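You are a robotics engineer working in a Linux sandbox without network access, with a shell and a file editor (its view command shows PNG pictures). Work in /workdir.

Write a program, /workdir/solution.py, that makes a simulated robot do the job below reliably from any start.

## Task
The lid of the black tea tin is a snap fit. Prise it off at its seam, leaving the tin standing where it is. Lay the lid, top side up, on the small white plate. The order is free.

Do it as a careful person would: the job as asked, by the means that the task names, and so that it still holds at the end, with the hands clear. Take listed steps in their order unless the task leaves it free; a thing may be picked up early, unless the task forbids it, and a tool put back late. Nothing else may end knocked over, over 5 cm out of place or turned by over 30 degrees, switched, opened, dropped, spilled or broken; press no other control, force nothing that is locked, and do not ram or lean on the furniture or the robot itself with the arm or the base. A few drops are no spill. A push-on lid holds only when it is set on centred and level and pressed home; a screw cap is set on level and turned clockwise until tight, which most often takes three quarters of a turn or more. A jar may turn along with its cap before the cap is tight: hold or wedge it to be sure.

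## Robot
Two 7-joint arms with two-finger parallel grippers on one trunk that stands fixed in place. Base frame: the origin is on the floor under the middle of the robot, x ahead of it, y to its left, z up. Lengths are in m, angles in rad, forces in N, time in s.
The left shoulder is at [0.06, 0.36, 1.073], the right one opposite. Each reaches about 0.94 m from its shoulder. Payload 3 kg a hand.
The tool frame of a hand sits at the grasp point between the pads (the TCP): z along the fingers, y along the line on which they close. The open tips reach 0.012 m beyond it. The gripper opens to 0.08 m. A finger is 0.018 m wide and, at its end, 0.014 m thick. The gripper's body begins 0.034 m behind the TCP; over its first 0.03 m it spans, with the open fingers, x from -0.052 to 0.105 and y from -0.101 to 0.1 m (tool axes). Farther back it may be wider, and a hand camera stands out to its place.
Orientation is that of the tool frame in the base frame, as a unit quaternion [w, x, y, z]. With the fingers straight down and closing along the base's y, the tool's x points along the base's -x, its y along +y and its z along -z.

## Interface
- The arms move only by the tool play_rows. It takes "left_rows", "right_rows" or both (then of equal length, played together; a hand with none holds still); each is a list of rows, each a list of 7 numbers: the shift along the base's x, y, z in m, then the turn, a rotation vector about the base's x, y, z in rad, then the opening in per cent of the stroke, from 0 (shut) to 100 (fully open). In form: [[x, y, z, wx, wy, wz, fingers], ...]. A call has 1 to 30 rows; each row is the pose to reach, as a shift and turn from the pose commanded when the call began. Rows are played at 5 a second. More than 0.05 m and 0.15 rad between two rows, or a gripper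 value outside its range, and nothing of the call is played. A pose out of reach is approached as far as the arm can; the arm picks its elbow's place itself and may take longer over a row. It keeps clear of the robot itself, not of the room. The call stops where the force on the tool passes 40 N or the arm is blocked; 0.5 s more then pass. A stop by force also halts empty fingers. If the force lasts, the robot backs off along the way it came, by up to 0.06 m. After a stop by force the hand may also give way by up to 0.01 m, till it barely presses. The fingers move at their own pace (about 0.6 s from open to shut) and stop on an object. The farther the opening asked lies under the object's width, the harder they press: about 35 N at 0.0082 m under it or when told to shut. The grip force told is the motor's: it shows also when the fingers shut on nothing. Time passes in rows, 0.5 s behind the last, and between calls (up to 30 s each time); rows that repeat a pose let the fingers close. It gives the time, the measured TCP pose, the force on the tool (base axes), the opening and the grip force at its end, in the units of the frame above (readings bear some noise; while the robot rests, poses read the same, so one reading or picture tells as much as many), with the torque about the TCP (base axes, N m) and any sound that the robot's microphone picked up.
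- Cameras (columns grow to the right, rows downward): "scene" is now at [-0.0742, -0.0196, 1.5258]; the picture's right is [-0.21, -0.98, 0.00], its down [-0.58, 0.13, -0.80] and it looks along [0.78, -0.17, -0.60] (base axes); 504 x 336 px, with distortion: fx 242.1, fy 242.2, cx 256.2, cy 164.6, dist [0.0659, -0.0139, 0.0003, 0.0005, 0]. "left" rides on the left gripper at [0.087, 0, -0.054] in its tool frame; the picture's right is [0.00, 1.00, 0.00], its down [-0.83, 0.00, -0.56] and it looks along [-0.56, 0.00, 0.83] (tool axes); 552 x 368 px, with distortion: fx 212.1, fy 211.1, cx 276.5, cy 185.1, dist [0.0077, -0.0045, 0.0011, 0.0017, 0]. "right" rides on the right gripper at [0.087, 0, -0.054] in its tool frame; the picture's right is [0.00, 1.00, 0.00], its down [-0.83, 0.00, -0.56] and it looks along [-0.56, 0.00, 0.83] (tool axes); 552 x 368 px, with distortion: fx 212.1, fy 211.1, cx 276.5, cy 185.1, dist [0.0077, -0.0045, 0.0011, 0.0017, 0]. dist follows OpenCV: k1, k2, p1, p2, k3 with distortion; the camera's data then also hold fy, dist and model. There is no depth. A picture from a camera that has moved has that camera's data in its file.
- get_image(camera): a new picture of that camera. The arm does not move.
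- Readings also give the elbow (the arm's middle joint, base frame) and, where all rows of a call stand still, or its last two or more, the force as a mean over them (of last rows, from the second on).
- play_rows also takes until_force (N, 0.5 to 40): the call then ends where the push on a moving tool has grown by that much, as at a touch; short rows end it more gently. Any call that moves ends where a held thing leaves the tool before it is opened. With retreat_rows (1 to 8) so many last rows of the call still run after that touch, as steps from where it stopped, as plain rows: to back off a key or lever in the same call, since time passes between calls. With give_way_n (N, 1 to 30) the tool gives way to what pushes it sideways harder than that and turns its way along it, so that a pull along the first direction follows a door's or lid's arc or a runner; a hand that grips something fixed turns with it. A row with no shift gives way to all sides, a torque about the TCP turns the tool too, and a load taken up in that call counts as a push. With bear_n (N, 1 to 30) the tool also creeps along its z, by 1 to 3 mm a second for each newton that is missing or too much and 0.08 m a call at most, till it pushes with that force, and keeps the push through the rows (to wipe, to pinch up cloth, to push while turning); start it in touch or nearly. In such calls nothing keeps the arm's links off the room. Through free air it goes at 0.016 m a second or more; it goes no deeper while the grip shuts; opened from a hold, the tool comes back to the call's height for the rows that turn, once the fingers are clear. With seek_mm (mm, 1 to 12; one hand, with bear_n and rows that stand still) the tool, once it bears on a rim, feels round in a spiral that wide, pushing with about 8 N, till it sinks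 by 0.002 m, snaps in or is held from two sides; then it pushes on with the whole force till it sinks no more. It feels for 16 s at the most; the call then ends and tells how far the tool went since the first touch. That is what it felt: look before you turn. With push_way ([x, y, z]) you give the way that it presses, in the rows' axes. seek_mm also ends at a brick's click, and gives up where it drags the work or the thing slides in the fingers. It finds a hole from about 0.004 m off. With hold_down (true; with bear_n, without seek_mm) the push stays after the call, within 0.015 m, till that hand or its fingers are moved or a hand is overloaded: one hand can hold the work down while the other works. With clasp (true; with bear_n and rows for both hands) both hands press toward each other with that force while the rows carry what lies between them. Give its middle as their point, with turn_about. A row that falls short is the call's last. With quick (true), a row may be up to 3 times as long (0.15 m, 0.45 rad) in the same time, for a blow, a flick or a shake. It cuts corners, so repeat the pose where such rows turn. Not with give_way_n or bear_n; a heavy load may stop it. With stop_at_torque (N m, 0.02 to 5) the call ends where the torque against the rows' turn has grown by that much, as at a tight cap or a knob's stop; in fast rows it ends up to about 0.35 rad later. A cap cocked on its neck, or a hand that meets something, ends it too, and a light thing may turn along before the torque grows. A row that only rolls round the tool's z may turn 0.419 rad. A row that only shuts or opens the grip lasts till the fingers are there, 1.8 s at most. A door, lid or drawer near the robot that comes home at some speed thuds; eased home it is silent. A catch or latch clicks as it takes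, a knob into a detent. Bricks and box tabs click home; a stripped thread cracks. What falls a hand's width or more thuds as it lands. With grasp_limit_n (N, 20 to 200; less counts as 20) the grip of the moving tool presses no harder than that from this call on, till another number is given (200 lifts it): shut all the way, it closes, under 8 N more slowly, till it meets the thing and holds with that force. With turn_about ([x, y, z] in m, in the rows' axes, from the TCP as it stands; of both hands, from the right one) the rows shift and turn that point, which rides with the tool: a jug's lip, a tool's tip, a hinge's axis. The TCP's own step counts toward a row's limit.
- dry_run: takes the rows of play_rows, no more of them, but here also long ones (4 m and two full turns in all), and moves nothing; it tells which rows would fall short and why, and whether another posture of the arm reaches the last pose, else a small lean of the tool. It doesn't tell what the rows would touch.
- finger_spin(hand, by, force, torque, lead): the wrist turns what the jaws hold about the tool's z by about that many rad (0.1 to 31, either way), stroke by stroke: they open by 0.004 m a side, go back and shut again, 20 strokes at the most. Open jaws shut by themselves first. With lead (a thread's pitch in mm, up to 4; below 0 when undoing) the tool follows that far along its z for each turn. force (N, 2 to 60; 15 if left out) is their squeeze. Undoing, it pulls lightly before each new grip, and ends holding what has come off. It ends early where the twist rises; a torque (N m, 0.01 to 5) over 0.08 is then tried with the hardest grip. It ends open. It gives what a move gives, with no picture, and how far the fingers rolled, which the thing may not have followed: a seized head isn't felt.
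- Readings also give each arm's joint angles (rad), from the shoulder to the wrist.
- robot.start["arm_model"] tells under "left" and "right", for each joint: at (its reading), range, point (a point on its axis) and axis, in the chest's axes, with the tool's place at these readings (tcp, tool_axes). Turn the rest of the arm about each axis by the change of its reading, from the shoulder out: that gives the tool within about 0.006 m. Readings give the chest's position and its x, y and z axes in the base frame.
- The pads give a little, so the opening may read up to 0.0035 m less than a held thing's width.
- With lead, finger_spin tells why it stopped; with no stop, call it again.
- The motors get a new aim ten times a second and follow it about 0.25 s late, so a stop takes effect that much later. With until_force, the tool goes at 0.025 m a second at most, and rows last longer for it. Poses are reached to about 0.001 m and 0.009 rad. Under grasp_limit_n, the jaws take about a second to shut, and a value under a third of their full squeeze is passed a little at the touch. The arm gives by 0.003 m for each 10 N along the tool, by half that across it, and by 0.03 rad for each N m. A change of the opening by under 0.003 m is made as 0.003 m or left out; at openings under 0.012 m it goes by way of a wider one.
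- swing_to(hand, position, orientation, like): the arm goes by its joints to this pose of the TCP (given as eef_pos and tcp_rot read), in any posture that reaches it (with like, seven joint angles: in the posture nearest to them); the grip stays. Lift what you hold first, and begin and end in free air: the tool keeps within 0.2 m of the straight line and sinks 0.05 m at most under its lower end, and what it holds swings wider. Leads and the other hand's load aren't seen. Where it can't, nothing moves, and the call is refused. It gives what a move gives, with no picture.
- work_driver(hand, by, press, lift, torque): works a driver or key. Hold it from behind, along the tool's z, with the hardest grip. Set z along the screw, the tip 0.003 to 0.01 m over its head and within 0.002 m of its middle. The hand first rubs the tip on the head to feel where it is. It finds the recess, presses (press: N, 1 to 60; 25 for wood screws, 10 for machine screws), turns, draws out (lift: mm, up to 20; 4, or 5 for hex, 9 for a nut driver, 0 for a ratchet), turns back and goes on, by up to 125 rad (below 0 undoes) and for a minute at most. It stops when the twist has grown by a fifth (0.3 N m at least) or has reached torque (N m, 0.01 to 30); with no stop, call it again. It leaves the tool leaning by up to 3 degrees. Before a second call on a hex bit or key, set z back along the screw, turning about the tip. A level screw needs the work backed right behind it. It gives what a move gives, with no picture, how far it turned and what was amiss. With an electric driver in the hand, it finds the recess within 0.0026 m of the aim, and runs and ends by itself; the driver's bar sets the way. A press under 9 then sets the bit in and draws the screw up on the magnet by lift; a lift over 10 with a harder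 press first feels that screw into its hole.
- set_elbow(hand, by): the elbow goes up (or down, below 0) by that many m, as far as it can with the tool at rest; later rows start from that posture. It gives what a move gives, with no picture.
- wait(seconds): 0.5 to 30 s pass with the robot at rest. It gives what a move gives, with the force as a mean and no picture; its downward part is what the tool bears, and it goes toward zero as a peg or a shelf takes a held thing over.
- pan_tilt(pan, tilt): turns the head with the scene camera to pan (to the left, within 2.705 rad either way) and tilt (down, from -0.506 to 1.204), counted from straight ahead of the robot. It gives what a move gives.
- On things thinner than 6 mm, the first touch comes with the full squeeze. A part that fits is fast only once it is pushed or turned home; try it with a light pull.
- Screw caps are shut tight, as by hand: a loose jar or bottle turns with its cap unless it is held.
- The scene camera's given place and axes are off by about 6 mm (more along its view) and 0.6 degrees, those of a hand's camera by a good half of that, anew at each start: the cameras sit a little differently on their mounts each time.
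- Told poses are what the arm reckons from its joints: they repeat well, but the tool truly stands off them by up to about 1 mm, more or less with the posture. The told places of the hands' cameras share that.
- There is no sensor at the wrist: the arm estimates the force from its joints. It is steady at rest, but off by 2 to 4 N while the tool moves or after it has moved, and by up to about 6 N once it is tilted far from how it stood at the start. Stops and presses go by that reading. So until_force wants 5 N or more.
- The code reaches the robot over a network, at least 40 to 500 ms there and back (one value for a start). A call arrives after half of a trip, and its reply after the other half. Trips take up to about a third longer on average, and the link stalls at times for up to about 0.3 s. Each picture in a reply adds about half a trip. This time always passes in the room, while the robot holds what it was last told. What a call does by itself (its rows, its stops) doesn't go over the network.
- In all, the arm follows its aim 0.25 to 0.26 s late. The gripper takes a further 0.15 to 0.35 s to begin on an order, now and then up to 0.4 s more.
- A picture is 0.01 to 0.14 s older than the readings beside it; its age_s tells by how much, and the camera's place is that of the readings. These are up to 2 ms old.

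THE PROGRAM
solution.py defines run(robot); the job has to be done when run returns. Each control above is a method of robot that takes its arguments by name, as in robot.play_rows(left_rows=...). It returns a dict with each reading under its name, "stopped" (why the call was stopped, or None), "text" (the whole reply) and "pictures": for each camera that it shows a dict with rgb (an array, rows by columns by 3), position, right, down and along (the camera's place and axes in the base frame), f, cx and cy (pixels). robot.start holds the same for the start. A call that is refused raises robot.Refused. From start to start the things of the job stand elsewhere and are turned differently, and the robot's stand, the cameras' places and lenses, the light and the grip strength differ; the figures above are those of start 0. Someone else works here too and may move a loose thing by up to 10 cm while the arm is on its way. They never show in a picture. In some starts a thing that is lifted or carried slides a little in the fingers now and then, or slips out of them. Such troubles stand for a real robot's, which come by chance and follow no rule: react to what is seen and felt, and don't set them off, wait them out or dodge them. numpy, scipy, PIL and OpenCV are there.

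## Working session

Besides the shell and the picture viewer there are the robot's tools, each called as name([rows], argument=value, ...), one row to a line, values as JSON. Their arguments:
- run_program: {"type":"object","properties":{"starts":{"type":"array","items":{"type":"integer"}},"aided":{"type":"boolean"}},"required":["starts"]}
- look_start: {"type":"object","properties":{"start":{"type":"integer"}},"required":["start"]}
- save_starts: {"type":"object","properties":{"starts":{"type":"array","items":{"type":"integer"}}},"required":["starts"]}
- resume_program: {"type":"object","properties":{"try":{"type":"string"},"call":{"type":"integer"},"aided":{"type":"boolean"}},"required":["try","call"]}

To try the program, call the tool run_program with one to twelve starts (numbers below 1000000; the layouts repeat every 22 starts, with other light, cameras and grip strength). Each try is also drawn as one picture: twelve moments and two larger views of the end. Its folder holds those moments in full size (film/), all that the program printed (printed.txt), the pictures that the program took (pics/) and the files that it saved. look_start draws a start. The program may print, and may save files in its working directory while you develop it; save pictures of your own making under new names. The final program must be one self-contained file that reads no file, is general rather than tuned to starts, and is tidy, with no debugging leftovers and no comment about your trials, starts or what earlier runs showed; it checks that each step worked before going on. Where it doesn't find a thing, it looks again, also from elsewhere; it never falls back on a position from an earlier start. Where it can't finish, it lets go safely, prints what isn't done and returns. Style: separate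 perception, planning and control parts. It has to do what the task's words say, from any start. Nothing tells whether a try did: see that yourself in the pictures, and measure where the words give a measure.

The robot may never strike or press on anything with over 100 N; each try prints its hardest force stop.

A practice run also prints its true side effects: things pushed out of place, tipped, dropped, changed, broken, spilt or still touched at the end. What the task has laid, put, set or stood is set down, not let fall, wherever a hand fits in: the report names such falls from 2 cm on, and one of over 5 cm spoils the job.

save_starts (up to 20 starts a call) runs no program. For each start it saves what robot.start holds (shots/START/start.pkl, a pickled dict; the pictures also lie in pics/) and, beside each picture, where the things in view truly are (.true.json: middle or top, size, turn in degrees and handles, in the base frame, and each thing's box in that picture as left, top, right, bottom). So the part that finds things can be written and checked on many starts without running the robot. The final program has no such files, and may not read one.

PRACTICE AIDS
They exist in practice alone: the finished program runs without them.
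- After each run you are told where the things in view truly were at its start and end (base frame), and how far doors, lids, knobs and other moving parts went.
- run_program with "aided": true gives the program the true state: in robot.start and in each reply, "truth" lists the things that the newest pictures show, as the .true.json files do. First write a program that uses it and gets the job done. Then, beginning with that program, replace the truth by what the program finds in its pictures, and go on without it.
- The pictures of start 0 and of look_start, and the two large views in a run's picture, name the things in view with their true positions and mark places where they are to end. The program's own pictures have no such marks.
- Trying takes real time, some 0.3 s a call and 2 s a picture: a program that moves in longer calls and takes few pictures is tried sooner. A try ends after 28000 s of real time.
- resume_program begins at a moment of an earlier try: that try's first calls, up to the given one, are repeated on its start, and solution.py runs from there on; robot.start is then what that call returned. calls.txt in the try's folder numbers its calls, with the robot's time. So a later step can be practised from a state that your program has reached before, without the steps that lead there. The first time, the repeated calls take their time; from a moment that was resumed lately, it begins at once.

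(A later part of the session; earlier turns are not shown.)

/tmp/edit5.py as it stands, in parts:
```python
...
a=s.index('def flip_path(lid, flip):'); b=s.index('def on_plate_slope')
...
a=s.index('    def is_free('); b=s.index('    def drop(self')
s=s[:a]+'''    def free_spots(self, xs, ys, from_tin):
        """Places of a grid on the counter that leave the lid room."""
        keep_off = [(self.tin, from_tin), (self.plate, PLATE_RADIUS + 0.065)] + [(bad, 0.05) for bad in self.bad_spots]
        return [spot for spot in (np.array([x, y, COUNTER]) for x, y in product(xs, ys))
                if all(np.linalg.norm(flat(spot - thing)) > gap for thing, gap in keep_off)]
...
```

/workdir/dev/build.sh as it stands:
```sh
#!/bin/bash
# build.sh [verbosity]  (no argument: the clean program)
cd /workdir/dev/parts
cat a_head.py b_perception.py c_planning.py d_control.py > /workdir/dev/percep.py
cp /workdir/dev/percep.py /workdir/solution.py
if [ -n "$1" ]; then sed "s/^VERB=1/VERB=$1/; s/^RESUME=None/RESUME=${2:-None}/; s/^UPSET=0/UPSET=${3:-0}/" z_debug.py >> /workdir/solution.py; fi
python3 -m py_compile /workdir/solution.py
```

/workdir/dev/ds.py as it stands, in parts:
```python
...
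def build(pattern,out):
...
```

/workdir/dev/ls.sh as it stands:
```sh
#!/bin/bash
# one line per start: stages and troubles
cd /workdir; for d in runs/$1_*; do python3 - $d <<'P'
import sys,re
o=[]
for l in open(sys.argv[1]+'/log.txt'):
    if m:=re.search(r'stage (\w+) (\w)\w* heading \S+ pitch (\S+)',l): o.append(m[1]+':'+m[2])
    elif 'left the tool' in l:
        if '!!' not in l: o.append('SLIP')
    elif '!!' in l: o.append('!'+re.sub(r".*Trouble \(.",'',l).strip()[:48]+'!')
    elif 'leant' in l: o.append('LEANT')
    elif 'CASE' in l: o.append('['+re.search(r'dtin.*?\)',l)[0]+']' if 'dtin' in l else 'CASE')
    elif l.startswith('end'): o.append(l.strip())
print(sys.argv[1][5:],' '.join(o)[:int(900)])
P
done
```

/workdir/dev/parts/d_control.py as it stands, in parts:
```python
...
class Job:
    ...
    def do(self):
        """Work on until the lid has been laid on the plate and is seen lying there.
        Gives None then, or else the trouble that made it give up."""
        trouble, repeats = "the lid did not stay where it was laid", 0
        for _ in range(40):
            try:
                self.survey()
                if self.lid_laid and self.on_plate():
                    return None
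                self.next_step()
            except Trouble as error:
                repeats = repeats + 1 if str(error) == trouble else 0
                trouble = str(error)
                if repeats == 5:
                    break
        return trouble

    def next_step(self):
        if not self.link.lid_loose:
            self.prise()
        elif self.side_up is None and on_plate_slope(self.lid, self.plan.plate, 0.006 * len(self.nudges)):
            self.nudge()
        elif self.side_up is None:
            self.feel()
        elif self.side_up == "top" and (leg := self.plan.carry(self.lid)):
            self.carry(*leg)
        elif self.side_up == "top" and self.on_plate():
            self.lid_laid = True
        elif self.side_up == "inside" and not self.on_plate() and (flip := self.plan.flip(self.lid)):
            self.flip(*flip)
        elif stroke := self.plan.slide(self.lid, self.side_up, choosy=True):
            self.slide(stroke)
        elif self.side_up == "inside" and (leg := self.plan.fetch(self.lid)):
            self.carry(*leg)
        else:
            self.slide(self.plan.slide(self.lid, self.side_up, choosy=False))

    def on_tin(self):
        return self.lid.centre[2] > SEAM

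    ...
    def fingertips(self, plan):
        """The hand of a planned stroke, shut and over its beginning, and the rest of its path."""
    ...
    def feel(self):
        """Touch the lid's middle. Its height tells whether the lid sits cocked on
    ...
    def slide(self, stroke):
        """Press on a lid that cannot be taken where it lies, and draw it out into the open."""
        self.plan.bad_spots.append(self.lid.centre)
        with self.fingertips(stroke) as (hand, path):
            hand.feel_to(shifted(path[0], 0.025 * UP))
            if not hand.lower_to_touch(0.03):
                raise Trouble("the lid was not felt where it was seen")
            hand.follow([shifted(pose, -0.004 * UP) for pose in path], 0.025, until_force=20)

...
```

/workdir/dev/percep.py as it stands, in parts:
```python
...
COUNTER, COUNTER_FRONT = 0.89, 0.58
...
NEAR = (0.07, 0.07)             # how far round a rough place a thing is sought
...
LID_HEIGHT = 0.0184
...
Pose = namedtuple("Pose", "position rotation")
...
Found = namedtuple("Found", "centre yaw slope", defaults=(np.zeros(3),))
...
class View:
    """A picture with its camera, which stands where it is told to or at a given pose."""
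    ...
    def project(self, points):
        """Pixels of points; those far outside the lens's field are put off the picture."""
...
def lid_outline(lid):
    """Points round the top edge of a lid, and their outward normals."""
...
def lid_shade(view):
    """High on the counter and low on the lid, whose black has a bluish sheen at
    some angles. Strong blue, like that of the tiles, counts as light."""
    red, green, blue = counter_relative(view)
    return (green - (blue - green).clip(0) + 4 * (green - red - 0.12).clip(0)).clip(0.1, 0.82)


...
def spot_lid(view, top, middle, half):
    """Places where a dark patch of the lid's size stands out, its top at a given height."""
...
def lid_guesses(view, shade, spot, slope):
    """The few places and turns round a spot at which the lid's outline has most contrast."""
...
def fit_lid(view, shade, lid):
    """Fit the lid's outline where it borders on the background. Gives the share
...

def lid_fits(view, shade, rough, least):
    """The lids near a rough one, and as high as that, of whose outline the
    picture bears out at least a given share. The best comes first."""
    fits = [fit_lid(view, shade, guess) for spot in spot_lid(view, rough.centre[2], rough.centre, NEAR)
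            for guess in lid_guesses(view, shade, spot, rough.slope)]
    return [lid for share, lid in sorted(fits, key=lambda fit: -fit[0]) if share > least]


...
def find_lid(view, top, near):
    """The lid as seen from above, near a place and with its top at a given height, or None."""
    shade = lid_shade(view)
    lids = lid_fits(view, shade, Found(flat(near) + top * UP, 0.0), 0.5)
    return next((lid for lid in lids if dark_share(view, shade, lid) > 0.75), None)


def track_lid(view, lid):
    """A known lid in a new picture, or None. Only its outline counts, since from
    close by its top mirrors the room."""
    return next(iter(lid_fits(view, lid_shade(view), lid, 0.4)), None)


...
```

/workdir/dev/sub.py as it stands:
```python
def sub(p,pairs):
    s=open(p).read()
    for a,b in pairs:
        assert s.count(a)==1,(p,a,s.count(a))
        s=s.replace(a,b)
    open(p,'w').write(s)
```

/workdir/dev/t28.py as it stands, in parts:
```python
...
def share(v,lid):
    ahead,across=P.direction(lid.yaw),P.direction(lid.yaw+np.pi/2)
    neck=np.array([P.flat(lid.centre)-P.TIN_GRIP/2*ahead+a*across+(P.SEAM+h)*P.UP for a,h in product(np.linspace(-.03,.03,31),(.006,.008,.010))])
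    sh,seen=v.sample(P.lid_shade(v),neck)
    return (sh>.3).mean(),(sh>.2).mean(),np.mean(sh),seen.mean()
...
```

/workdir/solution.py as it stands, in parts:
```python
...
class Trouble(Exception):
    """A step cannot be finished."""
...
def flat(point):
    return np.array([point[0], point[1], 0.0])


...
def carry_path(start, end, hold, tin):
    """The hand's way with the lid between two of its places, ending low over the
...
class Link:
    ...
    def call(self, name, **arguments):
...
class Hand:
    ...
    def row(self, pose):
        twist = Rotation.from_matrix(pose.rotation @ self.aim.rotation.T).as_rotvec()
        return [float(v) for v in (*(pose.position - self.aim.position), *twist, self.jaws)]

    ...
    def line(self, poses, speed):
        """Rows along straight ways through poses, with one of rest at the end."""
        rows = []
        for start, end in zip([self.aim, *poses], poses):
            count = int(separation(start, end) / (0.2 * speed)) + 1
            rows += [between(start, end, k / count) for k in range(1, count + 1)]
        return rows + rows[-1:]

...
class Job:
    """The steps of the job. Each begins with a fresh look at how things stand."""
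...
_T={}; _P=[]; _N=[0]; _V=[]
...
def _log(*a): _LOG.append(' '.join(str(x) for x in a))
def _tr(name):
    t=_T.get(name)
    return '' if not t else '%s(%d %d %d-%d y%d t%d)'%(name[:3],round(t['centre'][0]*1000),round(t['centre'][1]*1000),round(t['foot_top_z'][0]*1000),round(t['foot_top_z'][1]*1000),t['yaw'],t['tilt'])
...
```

```bash
cd /workdir && cp -r dev/parts dev/parts_v6 && dev/build.sh && wc -l solution.py && awk 'length>120{print FILENAME": "FNR": "length}' solution.py; python3 -m pyflakes solution.py 2>&1 | head; python3 - <<'E'
import ast,re
src=open('/workdir/solution.py').read(); t=ast.parse(src)
names=set()
for n in ast.walk(t):
    if isinstance(n,(ast.FunctionDef,ast.ClassDef)): names.add(n.name)
    if isinstance(n,(ast.Import,ast.ImportFrom)): names|={(a.asname or a.name) for a in n.names}
for n in t.body:
    if isinstance(n,ast.Assign):
        names|={x.id for tg in n.targets for x in ast.walk(tg) if isinstance(x,ast.Name)}
print('used once:',[n for n in names if len(re.findall(r'\b'+n+r'\b',src))<2])
print([w for w in('open(','truth','pickle','debug','TODO','trial','run 0') if w in src])
print(re.findall(r'print\(.*',src))
E
grep -n "#" solution.py | cut -c1-150
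```

```text
1450 solution.py
python3.13: No module named pyflakes
used once: ['run']
[]
['print("A hand could not be parked:", error)', 'print(f"Not done: the lid is not {undone}; {trouble}.")']
24:# The workplace and the things.
27:NEAR = (0.07, 0.07)             # how far round a rough place a thing is sought
28:SEAM = COUNTER + 0.098          # underside of the rim of the shut lid
30:LID_STEP = 0.003                # height of the lid's narrower top
31:LID_GRIP = 0.0768               # opening of the jaws on that top
32:WALL_GRIP = 0.003               # and on one of the lid's walls
34:LID_WALL = 0.0393               # from its middle to the middle of a wall
35:BEAD = 0.001                    # a loose lid rests this much higher on the tin
36:COCKED_RISE, COCKED_SLOPE = 0.0057, 0.23    # with one wall caught on the tin's brim
39:PLATE_FLAT, PLATE_WELL = 0.064, COUNTER + 0.006     # radius and height of its flat middle
40:LEANS_IN = 0.085                # a lid seen within this radius on the plate leans inward
42:# The gripper, in its tool frame.
44:PAD_CORNER = np.array([FINGER_HALF, 0.0094, -0.004])    # y from the pad's face
51:# A thing as found. slope: the horizontal vector along which its top rises, per length.
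89:# ---------------------------------------------------------------- perception
401:# ------------------------------------------------------------------ planning
403:STAGE_HEIGHT = COUNTER + 0.31   # the arms swing at this height only
405:FLIP_HEIGHT = COUNTER + 0.09    # low, so that a lid that slips meanwhile does not roll far
406:FLIP_OFFS = (0.6, -0.6, 1.1, -1.1)  # headings off the arm's line, in which the wrist stays bent
407:FLIP_BEND = 0.45                # least bend of the wrist while it turns the lid over
410:# How a hand holds the lid. inset: how far short of its middle. wall: 0 for the hold
411:# across its top, 1 or -1 for a pinch of the left or right wall of an upturned lid.
417:# What a plan must offer, from the best down to the least: the arm's ease, the
418:# hold's inset, and how far short of the plate's middle the lid may lie.
423:# The hand as balls: middle in the tool frame and radius. Wrist, palm, camera.
907:# ------------------------------------------------------------------- control
1073:        self.tip_heading = 0.0  # which way the lid tips, should it stay cocked on the tin
1075:        self.side_up = "top"    # or "inside"; None when the lid has to be felt
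1076:        self.nudges = []        # where the plate stood at each nudge since the lid fell
1077:        self.last_view = None   # the newest one from above
```

run_program(starts=[1012,1013,1014,1015,1016,1017,1018,1019,1020,1021,1022,1023])

```text
start 1012: the program ran to its end; ended at 132 s after 74 calls; force stops 0; side effects: none; picture: runs/094_start1012/film.png
truly, at the start (base frame, m): tea tin middle [0.652, -0.298, 0.946], turned -154.0 degrees; lid middle [0.652, -0.298, 0.997], turned -154.0 degrees; side plate middle [0.728, 0.013, 0.9], turned 58.0 degrees; table spoon middle [0.64, -0.402, 0.895], turned -90.0 degrees
truly, at the end (base frame, m): tea tin middle [0.653, -0.298, 0.946], turned -154.0 degrees; lid middle [0.725, 0.016, 0.905], turned -61.0 degrees; side plate middle [0.728, 0.013, 0.9], turned 58.0 degrees
truly, parts that move: pot cabinet drawer slides from 0 (shut) to 390 (open) mm: 0 at the start, 0 to 0 on the way, 0 at the end; gas range oven dial turns from 0 (shut) to 260 (open) degrees: 0 at the start, 0 to 0 on the way, 0 at the end

start 1013: the program ran to its end; ended at 598 s after 270 calls; force stops 0; side effects: none; picture: runs/094_start1013/film.png
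truly, at the start (base frame, m): tea tin middle [0.742, -0.035, 0.946], turned 178.0 degrees; lid middle [0.742, -0.035, 0.997], turned 178.0 degrees; side plate middle [0.816, 0.237, 0.9], turned 109.0 degrees; table spoon middle [0.639, -0.302, 0.895], turned -90.0 degrees
truly, at the end (base frame, m): tea tin middle [0.742, -0.035, 0.946], turned 178.0 degrees; lid middle [0.66, 0.192, 0.899], turned 73.0 degrees; side plate middle [0.816, 0.237, 0.9], turned 109.0 degrees
truly, parts that move: pot cabinet drawer slides from 0 (shut) to 390 (open) mm: 0 at the start, 0 to 0 on the way, 0 at the end; gas range oven dial turns from 0 (shut) to 260 (open) degrees: 0 at the start, 0 to 0 on the way, 0 at the end; gas range front right knob turns from 0 (shut) to 160 (open) degrees: 0 at the start, 0 to 0 on the way, 0 at the end
Not done: the lid is not laid on the plate; the lid is no longer where it was seen.

start 1014: the program ran to its end; ended at 150 s after 73 calls; force stops 0; side effects: none; picture: runs/094_start1014/film.png
truly, at the start (base frame, m): tea tin middle [0.711, -0.149, 0.946], turned -57.0 degrees; lid middle [0.711, -0.149, 0.997], turned -57.0 degrees; side plate middle [0.719, 0.056, 0.9], turned -20.0 degrees; table spoon middle [0.736, -0.402, 0.895], turned -90.0 degrees; gas range oven dial middle [0.555, 0.397, 0.803], turned to 0.0 degrees (shut 0.0, open 260.0)
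truly, at the end (base frame, m): tea tin middle [0.711, -0.149, 0.946], turned -58.0 degrees; lid middle [0.717, 0.054, 0.905], turned 32.0 degrees; side plate middle [0.719, 0.056, 0.9], turned -20.0 degrees
truly, parts that move: gas range oven dial turns from 0 (shut) to 260 (open) degrees: 0 at the start, 0 to 0 on the way, 0 at the end; pot cabinet drawer slides from 0 (shut) to 390 (open) mm: 0 at the start, 0 to 0 on the way, 0 at the end

start 1015: the program ran to its end; ended at 130 s after 73 calls; force stops 0; side effects: none; picture: runs/094_start1015/film.png
truly, at the start (base frame, m): tea tin middle [0.737, -0.021, 0.946], turned 20.0 degrees; lid middle [0.737, -0.021, 0.997], turned 20.0 degrees; side plate middle [0.969, 0.244, 0.9], turned -52.0 degrees; table spoon middle [0.802, -0.226, 0.895], turned -90.0 degrees; gas range oven dial middle [0.555, 0.447, 0.803], turned to 0.0 degrees (shut 0.0, open 260.0)
truly, at the end (base frame, m): tea tin middle [0.737, -0.021, 0.946], turned 21.0 degrees; lid middle [0.967, 0.246, 0.905], turned -7.0 degrees; side plate middle [0.969, 0.244, 0.9], turned -52.0 degrees
truly, parts that move: gas range oven dial turns from 0 (shut) to 260 (open) degrees: 0 at the start, 0 to 0 on the way, 0 at the end; pot cabinet drawer slides from 0 (shut) to 390 (open) mm: 0 at the start, 0 to 0 on the way, 0 at the end

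start 1016: the program ran to its end; ended at 144 s after 77 calls; force stops 0; side effects: none; picture: runs/094_start1016/film.png
truly, at the start (base frame, m): tea tin middle [0.644, -0.127, 0.946], turned 33.0 degrees; lid middle [0.644, -0.127, 0.997], turned 33.0 degrees; side plate middle [0.823, 0.273, 0.9], turned 82.0 degrees; table spoon middle [0.802, -0.192, 0.895], turned -90.0 degrees; gas range oven dial middle [0.555, 0.447, 0.803], turned to 0.0 degrees (shut 0.0, open 260.0)
truly, at the end (base frame, m): tea tin middle [0.644, -0.127, 0.946], turned 33.0 degrees; lid middle [0.824, 0.273, 0.905], turned 84.0 degrees; side plate middle [0.823, 0.273, 0.9], turned 82.0 degrees
truly, parts that move: gas range oven dial turns from 0 (shut) to 260 (open) degrees: 0 at the start, 0 to 0 on the way, 0 at the end; pot cabinet drawer slides from 0 (shut) to 390 (open) mm: 0 at the start, 0 to 0 on the way, 0 at the end; gas range front right knob turns from 0 (shut) to 160 (open) degrees: 0 at the start, 0 to 0 on the way, 0 at the end

start 1017: the program ran to its end; ended at 128 s after 73 calls; force stops 0; side effects: none; picture: runs/094_start1017/film.png
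truly, at the start (base frame, m): tea tin middle [0.727, -0.117, 0.946], turned 135.0 degrees; lid middle [0.727, -0.117, 0.997], turned 135.0 degrees; side plate middle [0.789, 0.239, 0.9], turned -178.0 degrees; table spoon middle [0.706, -0.352, 0.895], turned -90.0 degrees; gas range oven dial middle [0.555, 0.447, 0.803], turned to 0.0 degrees (shut 0.0, open 260.0)
truly, at the end (base frame, m): tea tin middle [0.727, -0.116, 0.946], turned 136.0 degrees; lid middle [0.79, 0.239, 0.905], turned 171.0 degrees; side plate middle [0.789, 0.239, 0.9], turned -178.0 degrees
truly, parts that move: gas range oven dial turns from 0 (shut) to 260 (open) degrees: 0 at the start, 0 to 0 on the way, 0 at the end; pot cabinet drawer slides from 0 (shut) to 390 (open) mm: 0 at the start, 0 to 0 on the way, 0 at the end; gas range front right knob turns from 0 (shut) to 160 (open) degrees: 0 at the start, 0 to 0 on the way, 0 at the end

start 1018: the program ran to its end; ended at 139 s after 73 calls; force stops 0; side effects: none; picture: runs/094_start1018/film.png
truly, at the start (base frame, m): tea tin middle [0.81, -0.063, 0.946], turned 23.0 degrees; lid middle [0.81, -0.063, 0.997], turned 23.0 degrees; side plate middle [0.688, 0.249, 0.9], turned 93.0 degrees; table spoon middle [0.802, -0.196, 0.895], turned -90.0 degrees
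truly, at the end (base frame, m): tea tin middle [0.81, -0.063, 0.946], turned 23.0 degrees; lid middle [0.688, 0.248, 0.905], turned 7.0 degrees; side plate middle [0.688, 0.249, 0.9], turned 93.0 degrees
truly, parts that move: pot cabinet drawer slides from 0 (shut) to 390 (open) mm: 0 at the start, 0 to 0 on the way, 0 at the end; gas range oven dial turns from 0 (shut) to 260 (open) degrees: 0 at the start, 0 to 0 on the way, 0 at the end; gas range front right knob turns from 0 (shut) to 160 (open) degrees: 0 at the start, 0 to 0 on the way, 0 at the end

start 1019: the program ran to its end; ended at 144 s after 72 calls; force stops 0; side effects: none; picture: runs/094_start1019/film.png
truly, at the start (base frame, m): tea tin middle [0.748, -0.297, 0.946], turned 162.0 degrees; lid middle [0.748, -0.297, 0.997], turned 162.0 degrees; side plate middle [0.674, 0.063, 0.9], turned -134.0 degrees
truly, at the end (base frame, m): tea tin middle [0.748, -0.296, 0.946], turned 162.0 degrees; lid middle [0.671, 0.063, 0.905], turned -145.0 degrees; side plate middle [0.674, 0.063, 0.9], turned -134.0 degrees
truly, parts that move: pot cabinet drawer slides from 0 (shut) to 390 (open) mm: 0 at the start, 0 to 0 on the way, 0 at the end; gas range oven dial turns from 0 (shut) to 260 (open) degrees: 0 at the start, 0 to 0 on the way, 0 at the end

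start 1020: the program ran to its end; ended at 126 s after 70 calls; force stops 0; side effects: none; picture: runs/094_start1020/film.png
truly, at the start (base frame, m): tea tin middle [0.817, -0.173, 0.946], turned -123.0 degrees; lid middle [0.817, -0.173, 0.997], turned -123.0 degrees; side plate middle [0.944, 0.137, 0.9], turned -71.0 degrees; table spoon middle [0.802, -0.304, 0.895], turned -90.0 degrees
truly, at the end (base frame, m): tea tin middle [0.818, -0.173, 0.946], turned -122.0 degrees; lid middle [0.94, 0.139, 0.905], turned -104.0 degrees; side plate middle [0.944, 0.137, 0.9], turned -71.0 degrees
truly, parts that move: pot cabinet drawer slides from 0 (shut) to 390 (open) mm: 0 at the start, 0 to 0 on the way, 0 at the end

start 1021: the program ran to its end; ended at 136 s after 70 calls; force stops 0; side effects: none; picture: runs/094_start1021/film.png
truly, at the start (base frame, m): tea tin middle [0.667, 0.093, 0.946], turned -136.0 degrees; lid middle [0.667, 0.093, 0.997], turned -136.0 degrees; side plate middle [0.954, 0.226, 0.9], turned -79.0 degrees; table spoon middle [0.852, -0.103, 0.895], turned -90.0 degrees; gas range oven dial middle [0.605, 0.498, 0.803], turned to 0.0 degrees (shut 0.0, open 260.0)
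truly, at the end (base frame, m): tea tin middle [0.667, 0.093, 0.946], turned -136.0 degrees; lid middle [0.954, 0.227, 0.905], turned 172.0 degrees; side plate middle [0.954, 0.226, 0.9], turned -79.0 degrees
truly, parts that move: gas range oven dial turns from 0 (shut) to 260 (open) degrees: 0 at the start, 0 to 0 on the way, 0 at the end; pot cabinet drawer slides from 0 (shut) to 390 (open) mm: 0 at the start, 0 to 0 on the way, 0 at the end

start 1022: the program ran to its end; ended at 131 s after 69 calls; force stops 0; side effects: none; picture: runs/094_start1022/film.png
truly, at the start (base frame, m): tea tin middle [0.829, -0.031, 0.946], turned 54.0 degrees; lid middle [0.829, -0.031, 0.997], turned 54.0 degrees; side plate middle [0.842, 0.275, 0.9], turned 10.0 degrees; table spoon middle [0.802, -0.174, 0.895], turned -90.0 degrees; gas range oven dial middle [0.555, 0.447, 0.803], turned to 0.0 degrees (shut 0.0, open 260.0)
truly, at the end (base frame, m): tea tin middle [0.829, -0.031, 0.946], turned 52.0 degrees; lid middle [0.841, 0.274, 0.905], turned 84.0 degrees; side plate middle [0.842, 0.275, 0.9], turned 10.0 degrees
truly, parts that move: gas range oven dial turns from 0 (shut) to 260 (open) degrees: 0 at the start, 0 to 0 on the way, 0 at the end; pot cabinet drawer slides from 0 (shut) to 390 (open) mm: 0 at the start, 0 to 0 on the way, 0 at the end; gas range front right knob turns from 0 (shut) to 160 (open) degrees: 0 at the start, 0 to 0 on the way, 0 at the end

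start 1023: the program ran to its end; ended at 211 s after 114 calls; force stops 0; side effects: none; picture: runs/094_start1023/film.png
truly, at the start (base frame, m): tea tin middle [0.723, -0.128, 0.946], turned 149.0 degrees; lid middle [0.723, -0.128, 0.997], turned 149.0 degrees; side plate middle [0.689, 0.185, 0.9], turned -47.0 degrees; table spoon middle [0.846, -0.352, 0.895], turned -90.0 degrees; pot cabinet drawer middle [0.762, -0.118, 0.762], slid to 0.0 (shut 0.0, open 0.39); gas range oven dial middle [0.555, 0.447, 0.803], turned to 0.0 degrees (shut 0.0, open 260.0)
truly, at the end (base frame, m): tea tin middle [0.724, -0.128, 0.946], turned 150.0 degrees; lid middle [0.687, 0.184, 0.905], turned 164.0 degrees; side plate middle [0.689, 0.185, 0.9], turned -47.0 degrees
truly, parts that move: pot cabinet drawer slides from 0 (shut) to 390 (open) mm: 0 at the start, 0 to 0 on the way, 0 at the end; gas range oven dial turns from 0 (shut) to 260 (open) degrees: 0 at the start, 0 to 0 on the way, 0 at the end
```

View /workdir/runs/094_start1013/film.png

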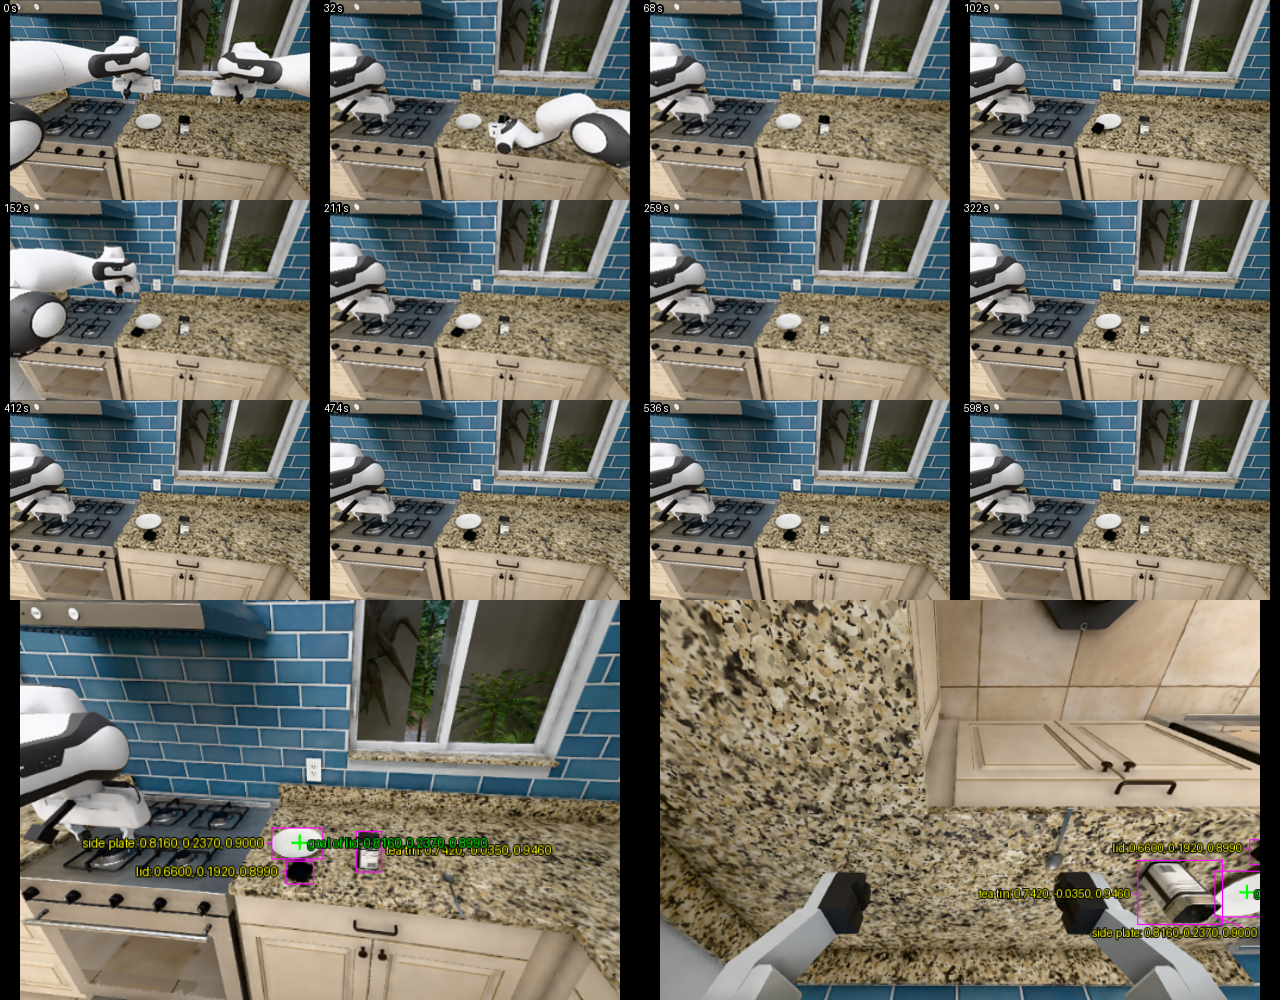

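```bash
cd /workdir && ls runs/094_start1013/pics | grep png | tr '\n' ' '; awk '{printf "%s:%s ",$1,substr($4,1,5)}' runs/094_start1013/calls.txt | fold -w 220 | head -20
```

```text
000_left.png 000_right.png 000_scene.png 004_scene.png 006_left.png 010_right.png 013_right.png 015_right.png 017_right.png 037_right.png 041_scene.png 043_left.png 047_right.png 051_left.png 054_left.png 056_left.png 074_scene.png 076_left.png 078_left.png 092_scene.png 094_left.png 096_left.png 109_scene.png 111_left.png 113_left.png 126_scene.png 128_left.png 130_left.png 145_scene.png 147_left.png 149_left.png 154_right.png 160_scene.png 162_left.png 164_left.png 176_scene.png 178_left.png 180_left.png 184_right.png 191_scene.png 193_left.png 195_left.png 206_scene.png 208_left.png 210_left.png 214_right.png 221_scene.png 223_left.png 225_left.png 236_scene.png 238_left.png 240_left.png 244_right.png 251_scene.png 253_left.png 255_left.png 266_scene.png 268_left.png 270_left.png 274_right.png 280_scene.png 282_left.png 284_left.png 295_scene.png 297_left.png 299_left.png 303_right.png 1:play_ 2:play_ 3:get_i 4:play_ 5:get_i 6:play_ 7:play_ 8:get_i 9:swing 10:get_i 11:play_ 12:get_i 13:play_ 14:get_i 15:play_ 16:play_ 17:play_ 18:play_ 19:play_ 20:play_ 21:play_ 22:play_ 23:play_ 24:play_ 25:play_ 26:p
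lay_ 27:play_ 28:play_ 29:play_ 30:get_i 31:play_ 32:swing 33:get_i 34:play_ 35:get_i 36:play_ 37:play_ 38:get_i 39:play_ 40:swing 41:get_i 42:play_ 43:get_i 44:play_ 45:get_i 46:play_ 47:play_ 48:play_ 49:play_ 50:play_
 51:play_ 52:play_ 53:play_ 54:play_ 55:play_ 56:play_ 57:play_ 58:swing 59:get_i 60:play_ 61:get_i 62:play_ 63:get_i 64:swing 65:play_ 66:play_ 67:play_ 68:play_ 69:play_ 70:play_ 71:play_ 72:swing 73:get_i 74:play_ 75:
get_i 76:play_ 77:get_i 78:swing 79:play_ 80:play_ 81:play_ 82:play_ 83:play_ 84:play_ 85:play_ 86:swing 87:get_i 88:play_ 89:get_i 90:play_ 91:get_i 92:swing 93:play_ 94:play_ 95:play_ 96:play_ 97:play_ 98:play_ 99:play
_ 100:swing 101:get_i 102:play_ 103:get_i 104:play_ 105:get_i 106:swing 107:play_ 108:play_ 109:play_ 110:play_ 111:play_ 112:play_ 113:play_ 114:play_ 115:play_ 116:swing 117:get_i 118:play_ 119:get_i 120:play_ 121:get_
i 122:play_ 123:swing 124:play_ 125:get_i 126:play_ 127:play_ 128:play_ 129:play_ 130:swing 131:get_i 132:play_ 133:get_i 134:play_ 135:get_i 136:swing 137:play_ 138:play_ 139:play_ 140:play_ 141:play_ 142:play_ 143:play
_ 144:swing 145:get_i 146:play_ 147:get_i 148:play_ 149:get_i 150:play_ 151:swing 152:play_ 153:get_i 154:play_ 155:play_ 156:play_ 157:play_ 158:swing 159:get_i 160:play_ 161:get_i 162:play_ 163:get_i 164:swing 165:play
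_ 166:play_ 167:play_ 168:play_ 169:play_ 170:play_ 171:play_ 172:swing 173:get_i 174:play_ 175:get_i 176:play_ 177:get_i 178:play_ 179:swing 180:play_ 181:get_i 182:play_ 183:play_ 184:play_ 185:play_ 186:swing 187:get_
i 188:play_ 189:get_i 190:play_ 191:get_i 192:swing 193:play_ 194:play_ 195:play_ 196:play_ 197:play_ 198:play_ 199:play_ 200:swing 201:get_i 202:play_ 203:get_i 204:play_ 205:get_i 206:play_ 207:swing 208:play_ 209:get_
i 210:play_ 211:play_ 212:play_ 213:play_ 214:swing 215:get_i 216:play_ 217:get_i 218:play_ 219:get_i 220:swing 221:play_ 222:play_ 223:play_ 224:play_ 225:play_ 226:play_ 227:play_ 228:swing 229:get_i 230:play_ 231:get_
i 232:play_ 233:get_i 234:play_ 235:swing 236:play_ 237:get_i 238:play_ 239:play_ 240:play_ 241:play_ 242:swing 243:get_i 244:play_ 245:get_i 246:play_ 247:get_i 248:swing 249:play_ 250:play_ 251:play_ 252:play_ 253:play
_ 254:play_ 255:play_ 256:swing 257:get_i 258:play_ 259:get_i 260:play_ 261:get_i 262:play_ 263:swing 264:play_ 265:get_i 266:play_ 267:play_ 268:play_ 269:play_ 270:swing 
```

```bash
cd /workdir && python3 - <<'E'
from PIL import Image
ims=[Image.open(f'runs/094_start1013/pics/{n}.png').convert('RGB') for n in('154_right','149_left')]
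o=Image.new('RGB',(1104,368)); [o.paste(im,(552*i,0)) for i,im in enumerate(ims)]; o.save('pics/f1013.png')
E
cat runs/094_start1013/pics/154_right.json | head -c 600
```

```text
{"position": [0.5499, 0.1851, 1.0295], "right": [0.3037, 0.9528, 0.0001], "down": [0.5554, -0.1771, 0.8125], "along": [0.7741, -0.2468, -0.583], "f": 212.1, "cx": 276.5, "cy": 185.1, "fy": 211.1, "dist": [0.0077, -0.0045, 0.0011, 0.0017, 0], "model": "radial", "age_s": 0.027}
```

View /workdir/pics/f1013.png

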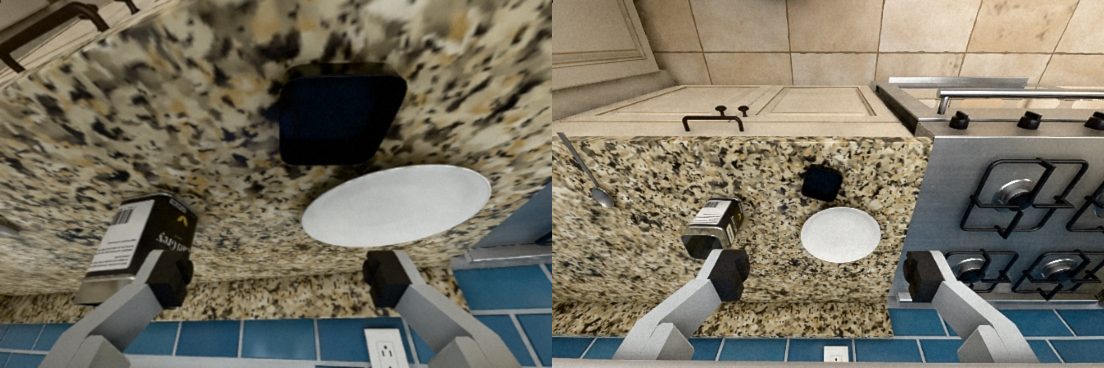

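```bash
cd /workdir && cat > dev/t35.py <<'E'
import sys,json; sys.path.insert(0,'/workdir/dev')
from percep import *
from PIL import Image
np.set_printoptions(precision=4,suppress=True)
def load(n,d='runs/094_start1013/pics/'):
    p=json.load(open(d+n+'.json')); p['rgb']=np.array(Image.open(d+n+'.png').convert('RGB')); return View(p)
if __name__=='__main__':
  T=Found(np.array([.660,.192,COUNTER+LID_HEIGHT]),np.radians(73))
  print(find_lid(load('149_left'),T.centre[2],T.centre))
  for n in('154_right','184_right','214_right'):
    v=load(n); sh=lid_shade(v); sp=spot_lid(v,T.centre[2],T.centre,NEAR); print(n,sp)
    for s in sp:
        for g in lid_guesses(v,sh,s,T.slope):
            r=fit_lid(v,sh,g); print('  ',g.centre,round(np.degrees(g.yaw)),'->',round(r[0],2),r[1].centre,round(np.degrees(r[1].yaw),1))
    r=fit_lid(v,sh,T); print('  from truth',r)
  im=cv2.resize((sh*300).clip(0,255).astype(np.uint8),None,fx=2,fy=2); im=cv2.cvtColor(im,cv2.COLOR_GRAY2BGR)
  for p in v.project(lid_outline(T)[0]): cv2.circle(im,tuple((2*p+.5).astype(int)),1,(0,0,255),-1)
  cv2.imwrite('pics/f1013.png',im[:450,400:1000])
E
python3 dev/t35.py
```

```text
Found(centre=array([0.6635, 0.1905, 0.9084]), yaw=np.float64(1.2578348571104754), slope=array([0., 0., 0.]))
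154_right [array([0.686 , 0.191 , 0.9084])]
   [0.68   0.188  0.9084] 82 -> 0.3 [0.6769 0.189  0.9084] 77.3
   [0.677  0.188  0.9084] 75 -> 0.29 [0.6765 0.1888 0.9084] 76.3
   [0.677  0.194  0.9084] 68 -> 0.32 [0.6769 0.1928 0.9084] 66.1
  from truth (np.float64(0.5847901054050612), Found(centre=array([0.6574, 0.1932, 0.9084]), yaw=np.float64(1.2785918939330263), slope=array([0., 0., 0.])))
184_right [array([0.686 , 0.191 , 0.9084])]
   [0.677  0.188  0.9084] 75 -> 0.31 [0.6759 0.1888 0.9084] 75.7
   [0.68   0.188  0.9084] 82 -> 0.29 [0.6755 0.1891 0.9084] 76.2
   [0.677  0.188  0.9084] 68 -> 0.3 [0.6756 0.1889 0.9084] 75.9
  from truth (np.float64(0.590078768522843), Found(centre=array([0.6571, 0.1934, 0.9084]), yaw=np.float64(1.274466191628124), slope=array([0., 0., 0.])))
214_right [array([0.686 , 0.191 , 0.9084])]
   [0.677  0.188  0.9084] 75 -> 0.29 [0.6759 0.1891 0.9084] 77.0
   [0.68   0.188  0.9084] 82 -> 0.32 [0.6758 0.1892 0.9084] 77.4
   [0.677  0.194  0.9084] 68 -> 0.28 [0.6763 0.1934 0.9084] 64.1
  from truth (np.float64(0.579274827155514), Found(centre=array([0.6571, 0.1933, 0.9084]), yaw=np.float64(1.2771351696935482), slope=array([0., 0., 0.])))
```

View /workdir/pics/f1013.png

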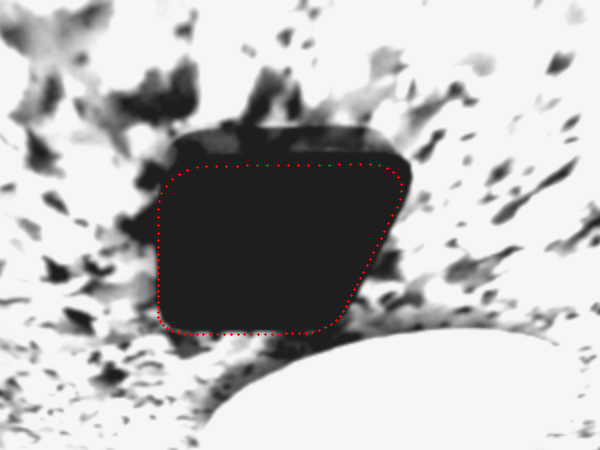

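```bash
cd /workdir && cp dev/percep.py dev/percep_old.py && cat > /tmp/e.py <<'E'
import sys; sys.path.insert(0,'/workdir/dev')
from sub import sub
sub('/workdir/dev/parts/b_perception.py',[
('''def lid_fits(view, shade, rough, least):
    """The lids near a rough one, and as high as that, of whose outline the
    picture bears out at least a given share. The best comes first."""
    fits = [fit_lid(view, shade, guess) for spot in spot_lid(view, rough.centre[2], rough.centre, NEAR)
            for guess in lid_guesses(view, shade, spot, rough.slope)]
''','''def lid_fits(view, shade, rough, least):
    """The lids at or near a rough one, and as high as that, of whose outline the
    picture bears out at least a given share. The best comes first."""
    spots = spot_lid(view, rough.centre[2], rough.centre, NEAR)
    fits = [fit_lid(view, shade, guess) for spot in spots + [rough.centre] * bool(spots)
            for guess in lid_guesses(view, shade, spot, rough.slope)]
'''),
])
sub('/workdir/dev/parts/d_control.py',[
("""        self.last_view = None   # the newest one from above
""","""        self.last_view = None   # the newest one from above
        self.stuck = False      # the same trouble came twice running
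"""),
("""                trouble = str(error)
""","""                trouble, self.stuck = str(error), repeats > 0
"""),
("""            self.feel()
""","""            self.feel()
        elif self.stuck and not self.on_tin() and (stroke := self.plan.slide(self.lid, self.side_up, choosy=True)):
            self.slide(stroke)
"""),
("""        self.plan.bad_spots.append(self.lid.centre)
        with self.fingertips(stroke)""","""        self.plan.bad_spots.append(self.lid.centre)
        self.stuck = False
        with self.fingertips(stroke)"""),
])
E
python3 /tmp/e.py; dev/build.sh; cat > dev/t36.py <<'E'
# old vs new lid finder on all logged views
import sys,glob,pickle; sys.path.insert(0,'/workdir/dev')
import numpy as np, percep as N, percep_old as O
from multiprocessing import Pool
def one(f):
    out=[]
    for i,(name,pic,pos,axes,free,a,t,r) in enumerate(pickle.load(open(f,'rb'))):
        if name!='lid' or not t or isinstance(a[0],str): continue
        res=[]
        for P in (O,N):
            v=P.View(pic,P.Pose(pos,axes)); v.free=free.astype(np.float32)
            l=P.track_lid(v,P.Found(*a[0])) if len(a)==1 else P.find_lid(v,*a)
            res.append(None if l is None else (l.centre[:2]-t['centre'][:2])*1000)
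        out.append((f[5:18],i,'track' if len(a)==1 else 'find',t['tilt'],*res))
    return out
if __name__=='__main__':
    fs=sorted(sum((glob.glob(f'runs/{k}_*/views.pkl') for k in sys.argv[1:]),[]))
    with Pool(2) as p: R=sum(p.map(one,fs,1),[])
    print(len(R),'views')
    for r in R:
        a,b=r[-2:]
        if (a is None)!=(b is None) or (a is not None and np.linalg.norm(a-b)>1): print(*r[:4],*[None if x is None else x.round(1) for x in(a,b)])
    for k in('track','find'):
        e=np.array([[np.linalg.norm(x) for x in r[-2:]] for r in R if r[2]==k and r[-1] is not None and r[-2] is not None]); print(k,len(e),np.percentile(e,[50,90,99],axis=0).round(2).T)
E
OMP_NUM_THREADS=1 timeout 570 python3 dev/t36.py 081 089 090 | tail -50
```

```text
736 views
081_start27/v 13 find 163 None [13.7 -3.2]
081_start27/v 15 find 157 [10.6  6. ] [16.8  5. ]
081_start31/v 59 find 180 [293.   82.1] [294.1  82. ]
081_start33/v 35 track 0 [-8.2  5.6] [ 2.  -1.8]
081_start36/v 7 find 0 [-6.7  0.4] [-3.2  1.4]
track 361 [[1.42 2.56 4.07]
 [1.42 2.55 3.74]]
find 330 [[  3.81  11.04 304.79]
 [  3.8   11.02 304.93]]
```

```bash
cd /workdir && cat > /tmp/e.py <<'E'
import sys; sys.path.insert(0,'/workdir/dev')
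from sub import sub
sub('/workdir/dev/parts/b_perception.py',[
('''    fits = [fit_lid(view, shade, guess) for spot in spots + [rough.centre] * bool(spots)
            for guess in lid_guesses(view, shade, spot, rough.slope)]
''','''    if spots:
        spots.append(rough.centre)  # a shadow beside the lid draws the dark patch aside
    fits = [fit_lid(view, shade, guess) for spot in spots for guess in lid_guesses(view, shade, spot, rough.slope)]
'''),
])
E
python3 /tmp/e.py; dev/build.sh 2 "(0.742,-0.035)"; sed -i 's/^    if spots:$/    if False:/' solution.py; grep -n "if False" solution.py
```

```text
302:    if False:
```

resume_program(try="094_start1013", call=101, aided=true)

```text
start 1013: the program ran to its end; ended at 768 s after 247 calls; force stops 0; side effects: none; picture: runs/095_start1013/film.png
truly, at the start (base frame, m): tea tin middle [0.742, -0.035, 0.946], turned 178.0 degrees; lid middle [0.742, -0.035, 0.997], turned 178.0 degrees; side plate middle [0.816, 0.237, 0.9], turned 109.0 degrees; table spoon middle [0.639, -0.302, 0.895], turned -90.0 degrees
truly, at the end (base frame, m): tea tin middle [0.742, -0.035, 0.946], turned 178.0 degrees; lid middle [0.819, 0.233, 0.905], turned -99.0 degrees; side plate middle [0.816, 0.237, 0.9], turned 109.0 degrees
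truly, parts that move: pot cabinet drawer slides from 0 (shut) to 390 (open) mm: 0 at the start, 0 to 0 on the way, 0 at the end; gas range oven dial turns from 0 (shut) to 260 (open) degrees: 0 at the start, 0 to 0 on the way, 0 at the end; gas range front right knob turns from 0 (shut) to 160 (open) degrees: 0 at the start, 0 to 0 on the way, 0 at the end
troubles 3
```

```bash
cd /workdir && dev/ls.sh 095; dev/build.sh 2 "(0.742,-0.035)"
```

```text
095_start1013 nudge:l nudge:l feel:l slide:l flip:r !the lid is no longer where it was seen',)! feel:l flip:r !the lid is no longer where it was seen',)! feel:l slide:l flip:r feel:l carry:l SLIP feel:l carry:l SLIP end lid(819 233 896-914 y-99 t0) tea(742 -35 890-1003 y178 t0)
```

resume_program(try="094_start1013", call=101, aided=true)

```text
start 1013: the program ran to its end; ended at 525 s after 135 calls; force stops 0; side effects: none; picture: runs/096_start1013/film.png
truly, at the start (base frame, m): tea tin middle [0.742, -0.035, 0.946], turned 178.0 degrees; lid middle [0.742, -0.035, 0.997], turned 178.0 degrees; side plate middle [0.816, 0.237, 0.9], turned 109.0 degrees; table spoon middle [0.639, -0.302, 0.895], turned -90.0 degrees
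truly, at the end (base frame, m): tea tin middle [0.742, -0.035, 0.946], turned 178.0 degrees; lid middle [0.818, 0.235, 0.905], turned -99.0 degrees; side plate middle [0.816, 0.237, 0.9], turned 109.0 degrees
truly, parts that move: gas range oven dial turns from 0 (shut) to 260 (open) degrees: 0 at the start, 0 to 0 on the way, 0 at the end; gas range front right knob turns from 0 (shut) to 160 (open) degrees: 0 at the start, 0 to 0 on the way, 0 at the end; pot cabinet drawer slides from 0 (shut) to 390 (open) mm: 0 at the start, 0 to 0 on the way, 0 at the end
troubles 0
```

```bash
cd /workdir && dev/ls.sh 096
```

```text
096_start1013 nudge:l nudge:l feel:l slide:l flip:r feel:l carry:l end lid(818 235 896-914 y-99 t0) tea(742 -35 890-1003 y178 t0)
```

```bash
cd /workdir && cat > dev/parts/z_rand.py <<'E'

_lay=Job.lay; _D=[0]
def _rlay(self,hand,drop,hold):
    if _D[0]: return _lay(self,hand,drop,hold)
    _D[0]=1; rng=np.random.default_rng(int(self.plan.tin[0]*1e7))
    poses=hand.line(carry_path(self.lid,drop,hold,self.plan.tin),.1)[:30]
    j=int(rng.uniform(.1,.8)*len(poses)); rows=[hand.row(p) for p in poses[:j+4]]
    for r in rows[max(0,j-1):]: r[6]=100.
    hand.jaws=100.; self.link.call('play_rows',**{hand.side+'_rows':rows}); hand.aim=hand.pose
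    self.link.call('wait',seconds=1); L=_T['lid']
    _log('CASE j',j,len(poses),'dtin %.0f'%(1000*np.linalg.norm(flat(np.array(L['centre'])-self.plan.tin))),_tr('lid'),_tr('tea tin'))
    raise Trouble('released')
Job.lay=_rlay
E
cat > dev/rand.sh <<'E'
#!/bin/bash
/workdir/dev/build.sh 2; cat /workdir/dev/parts/z_rand.py >> /workdir/solution.py; python3 -m py_compile /workdir/solution.py
E
chmod +x dev/rand.sh; dev/rand.sh
```

```text
(no output)
```

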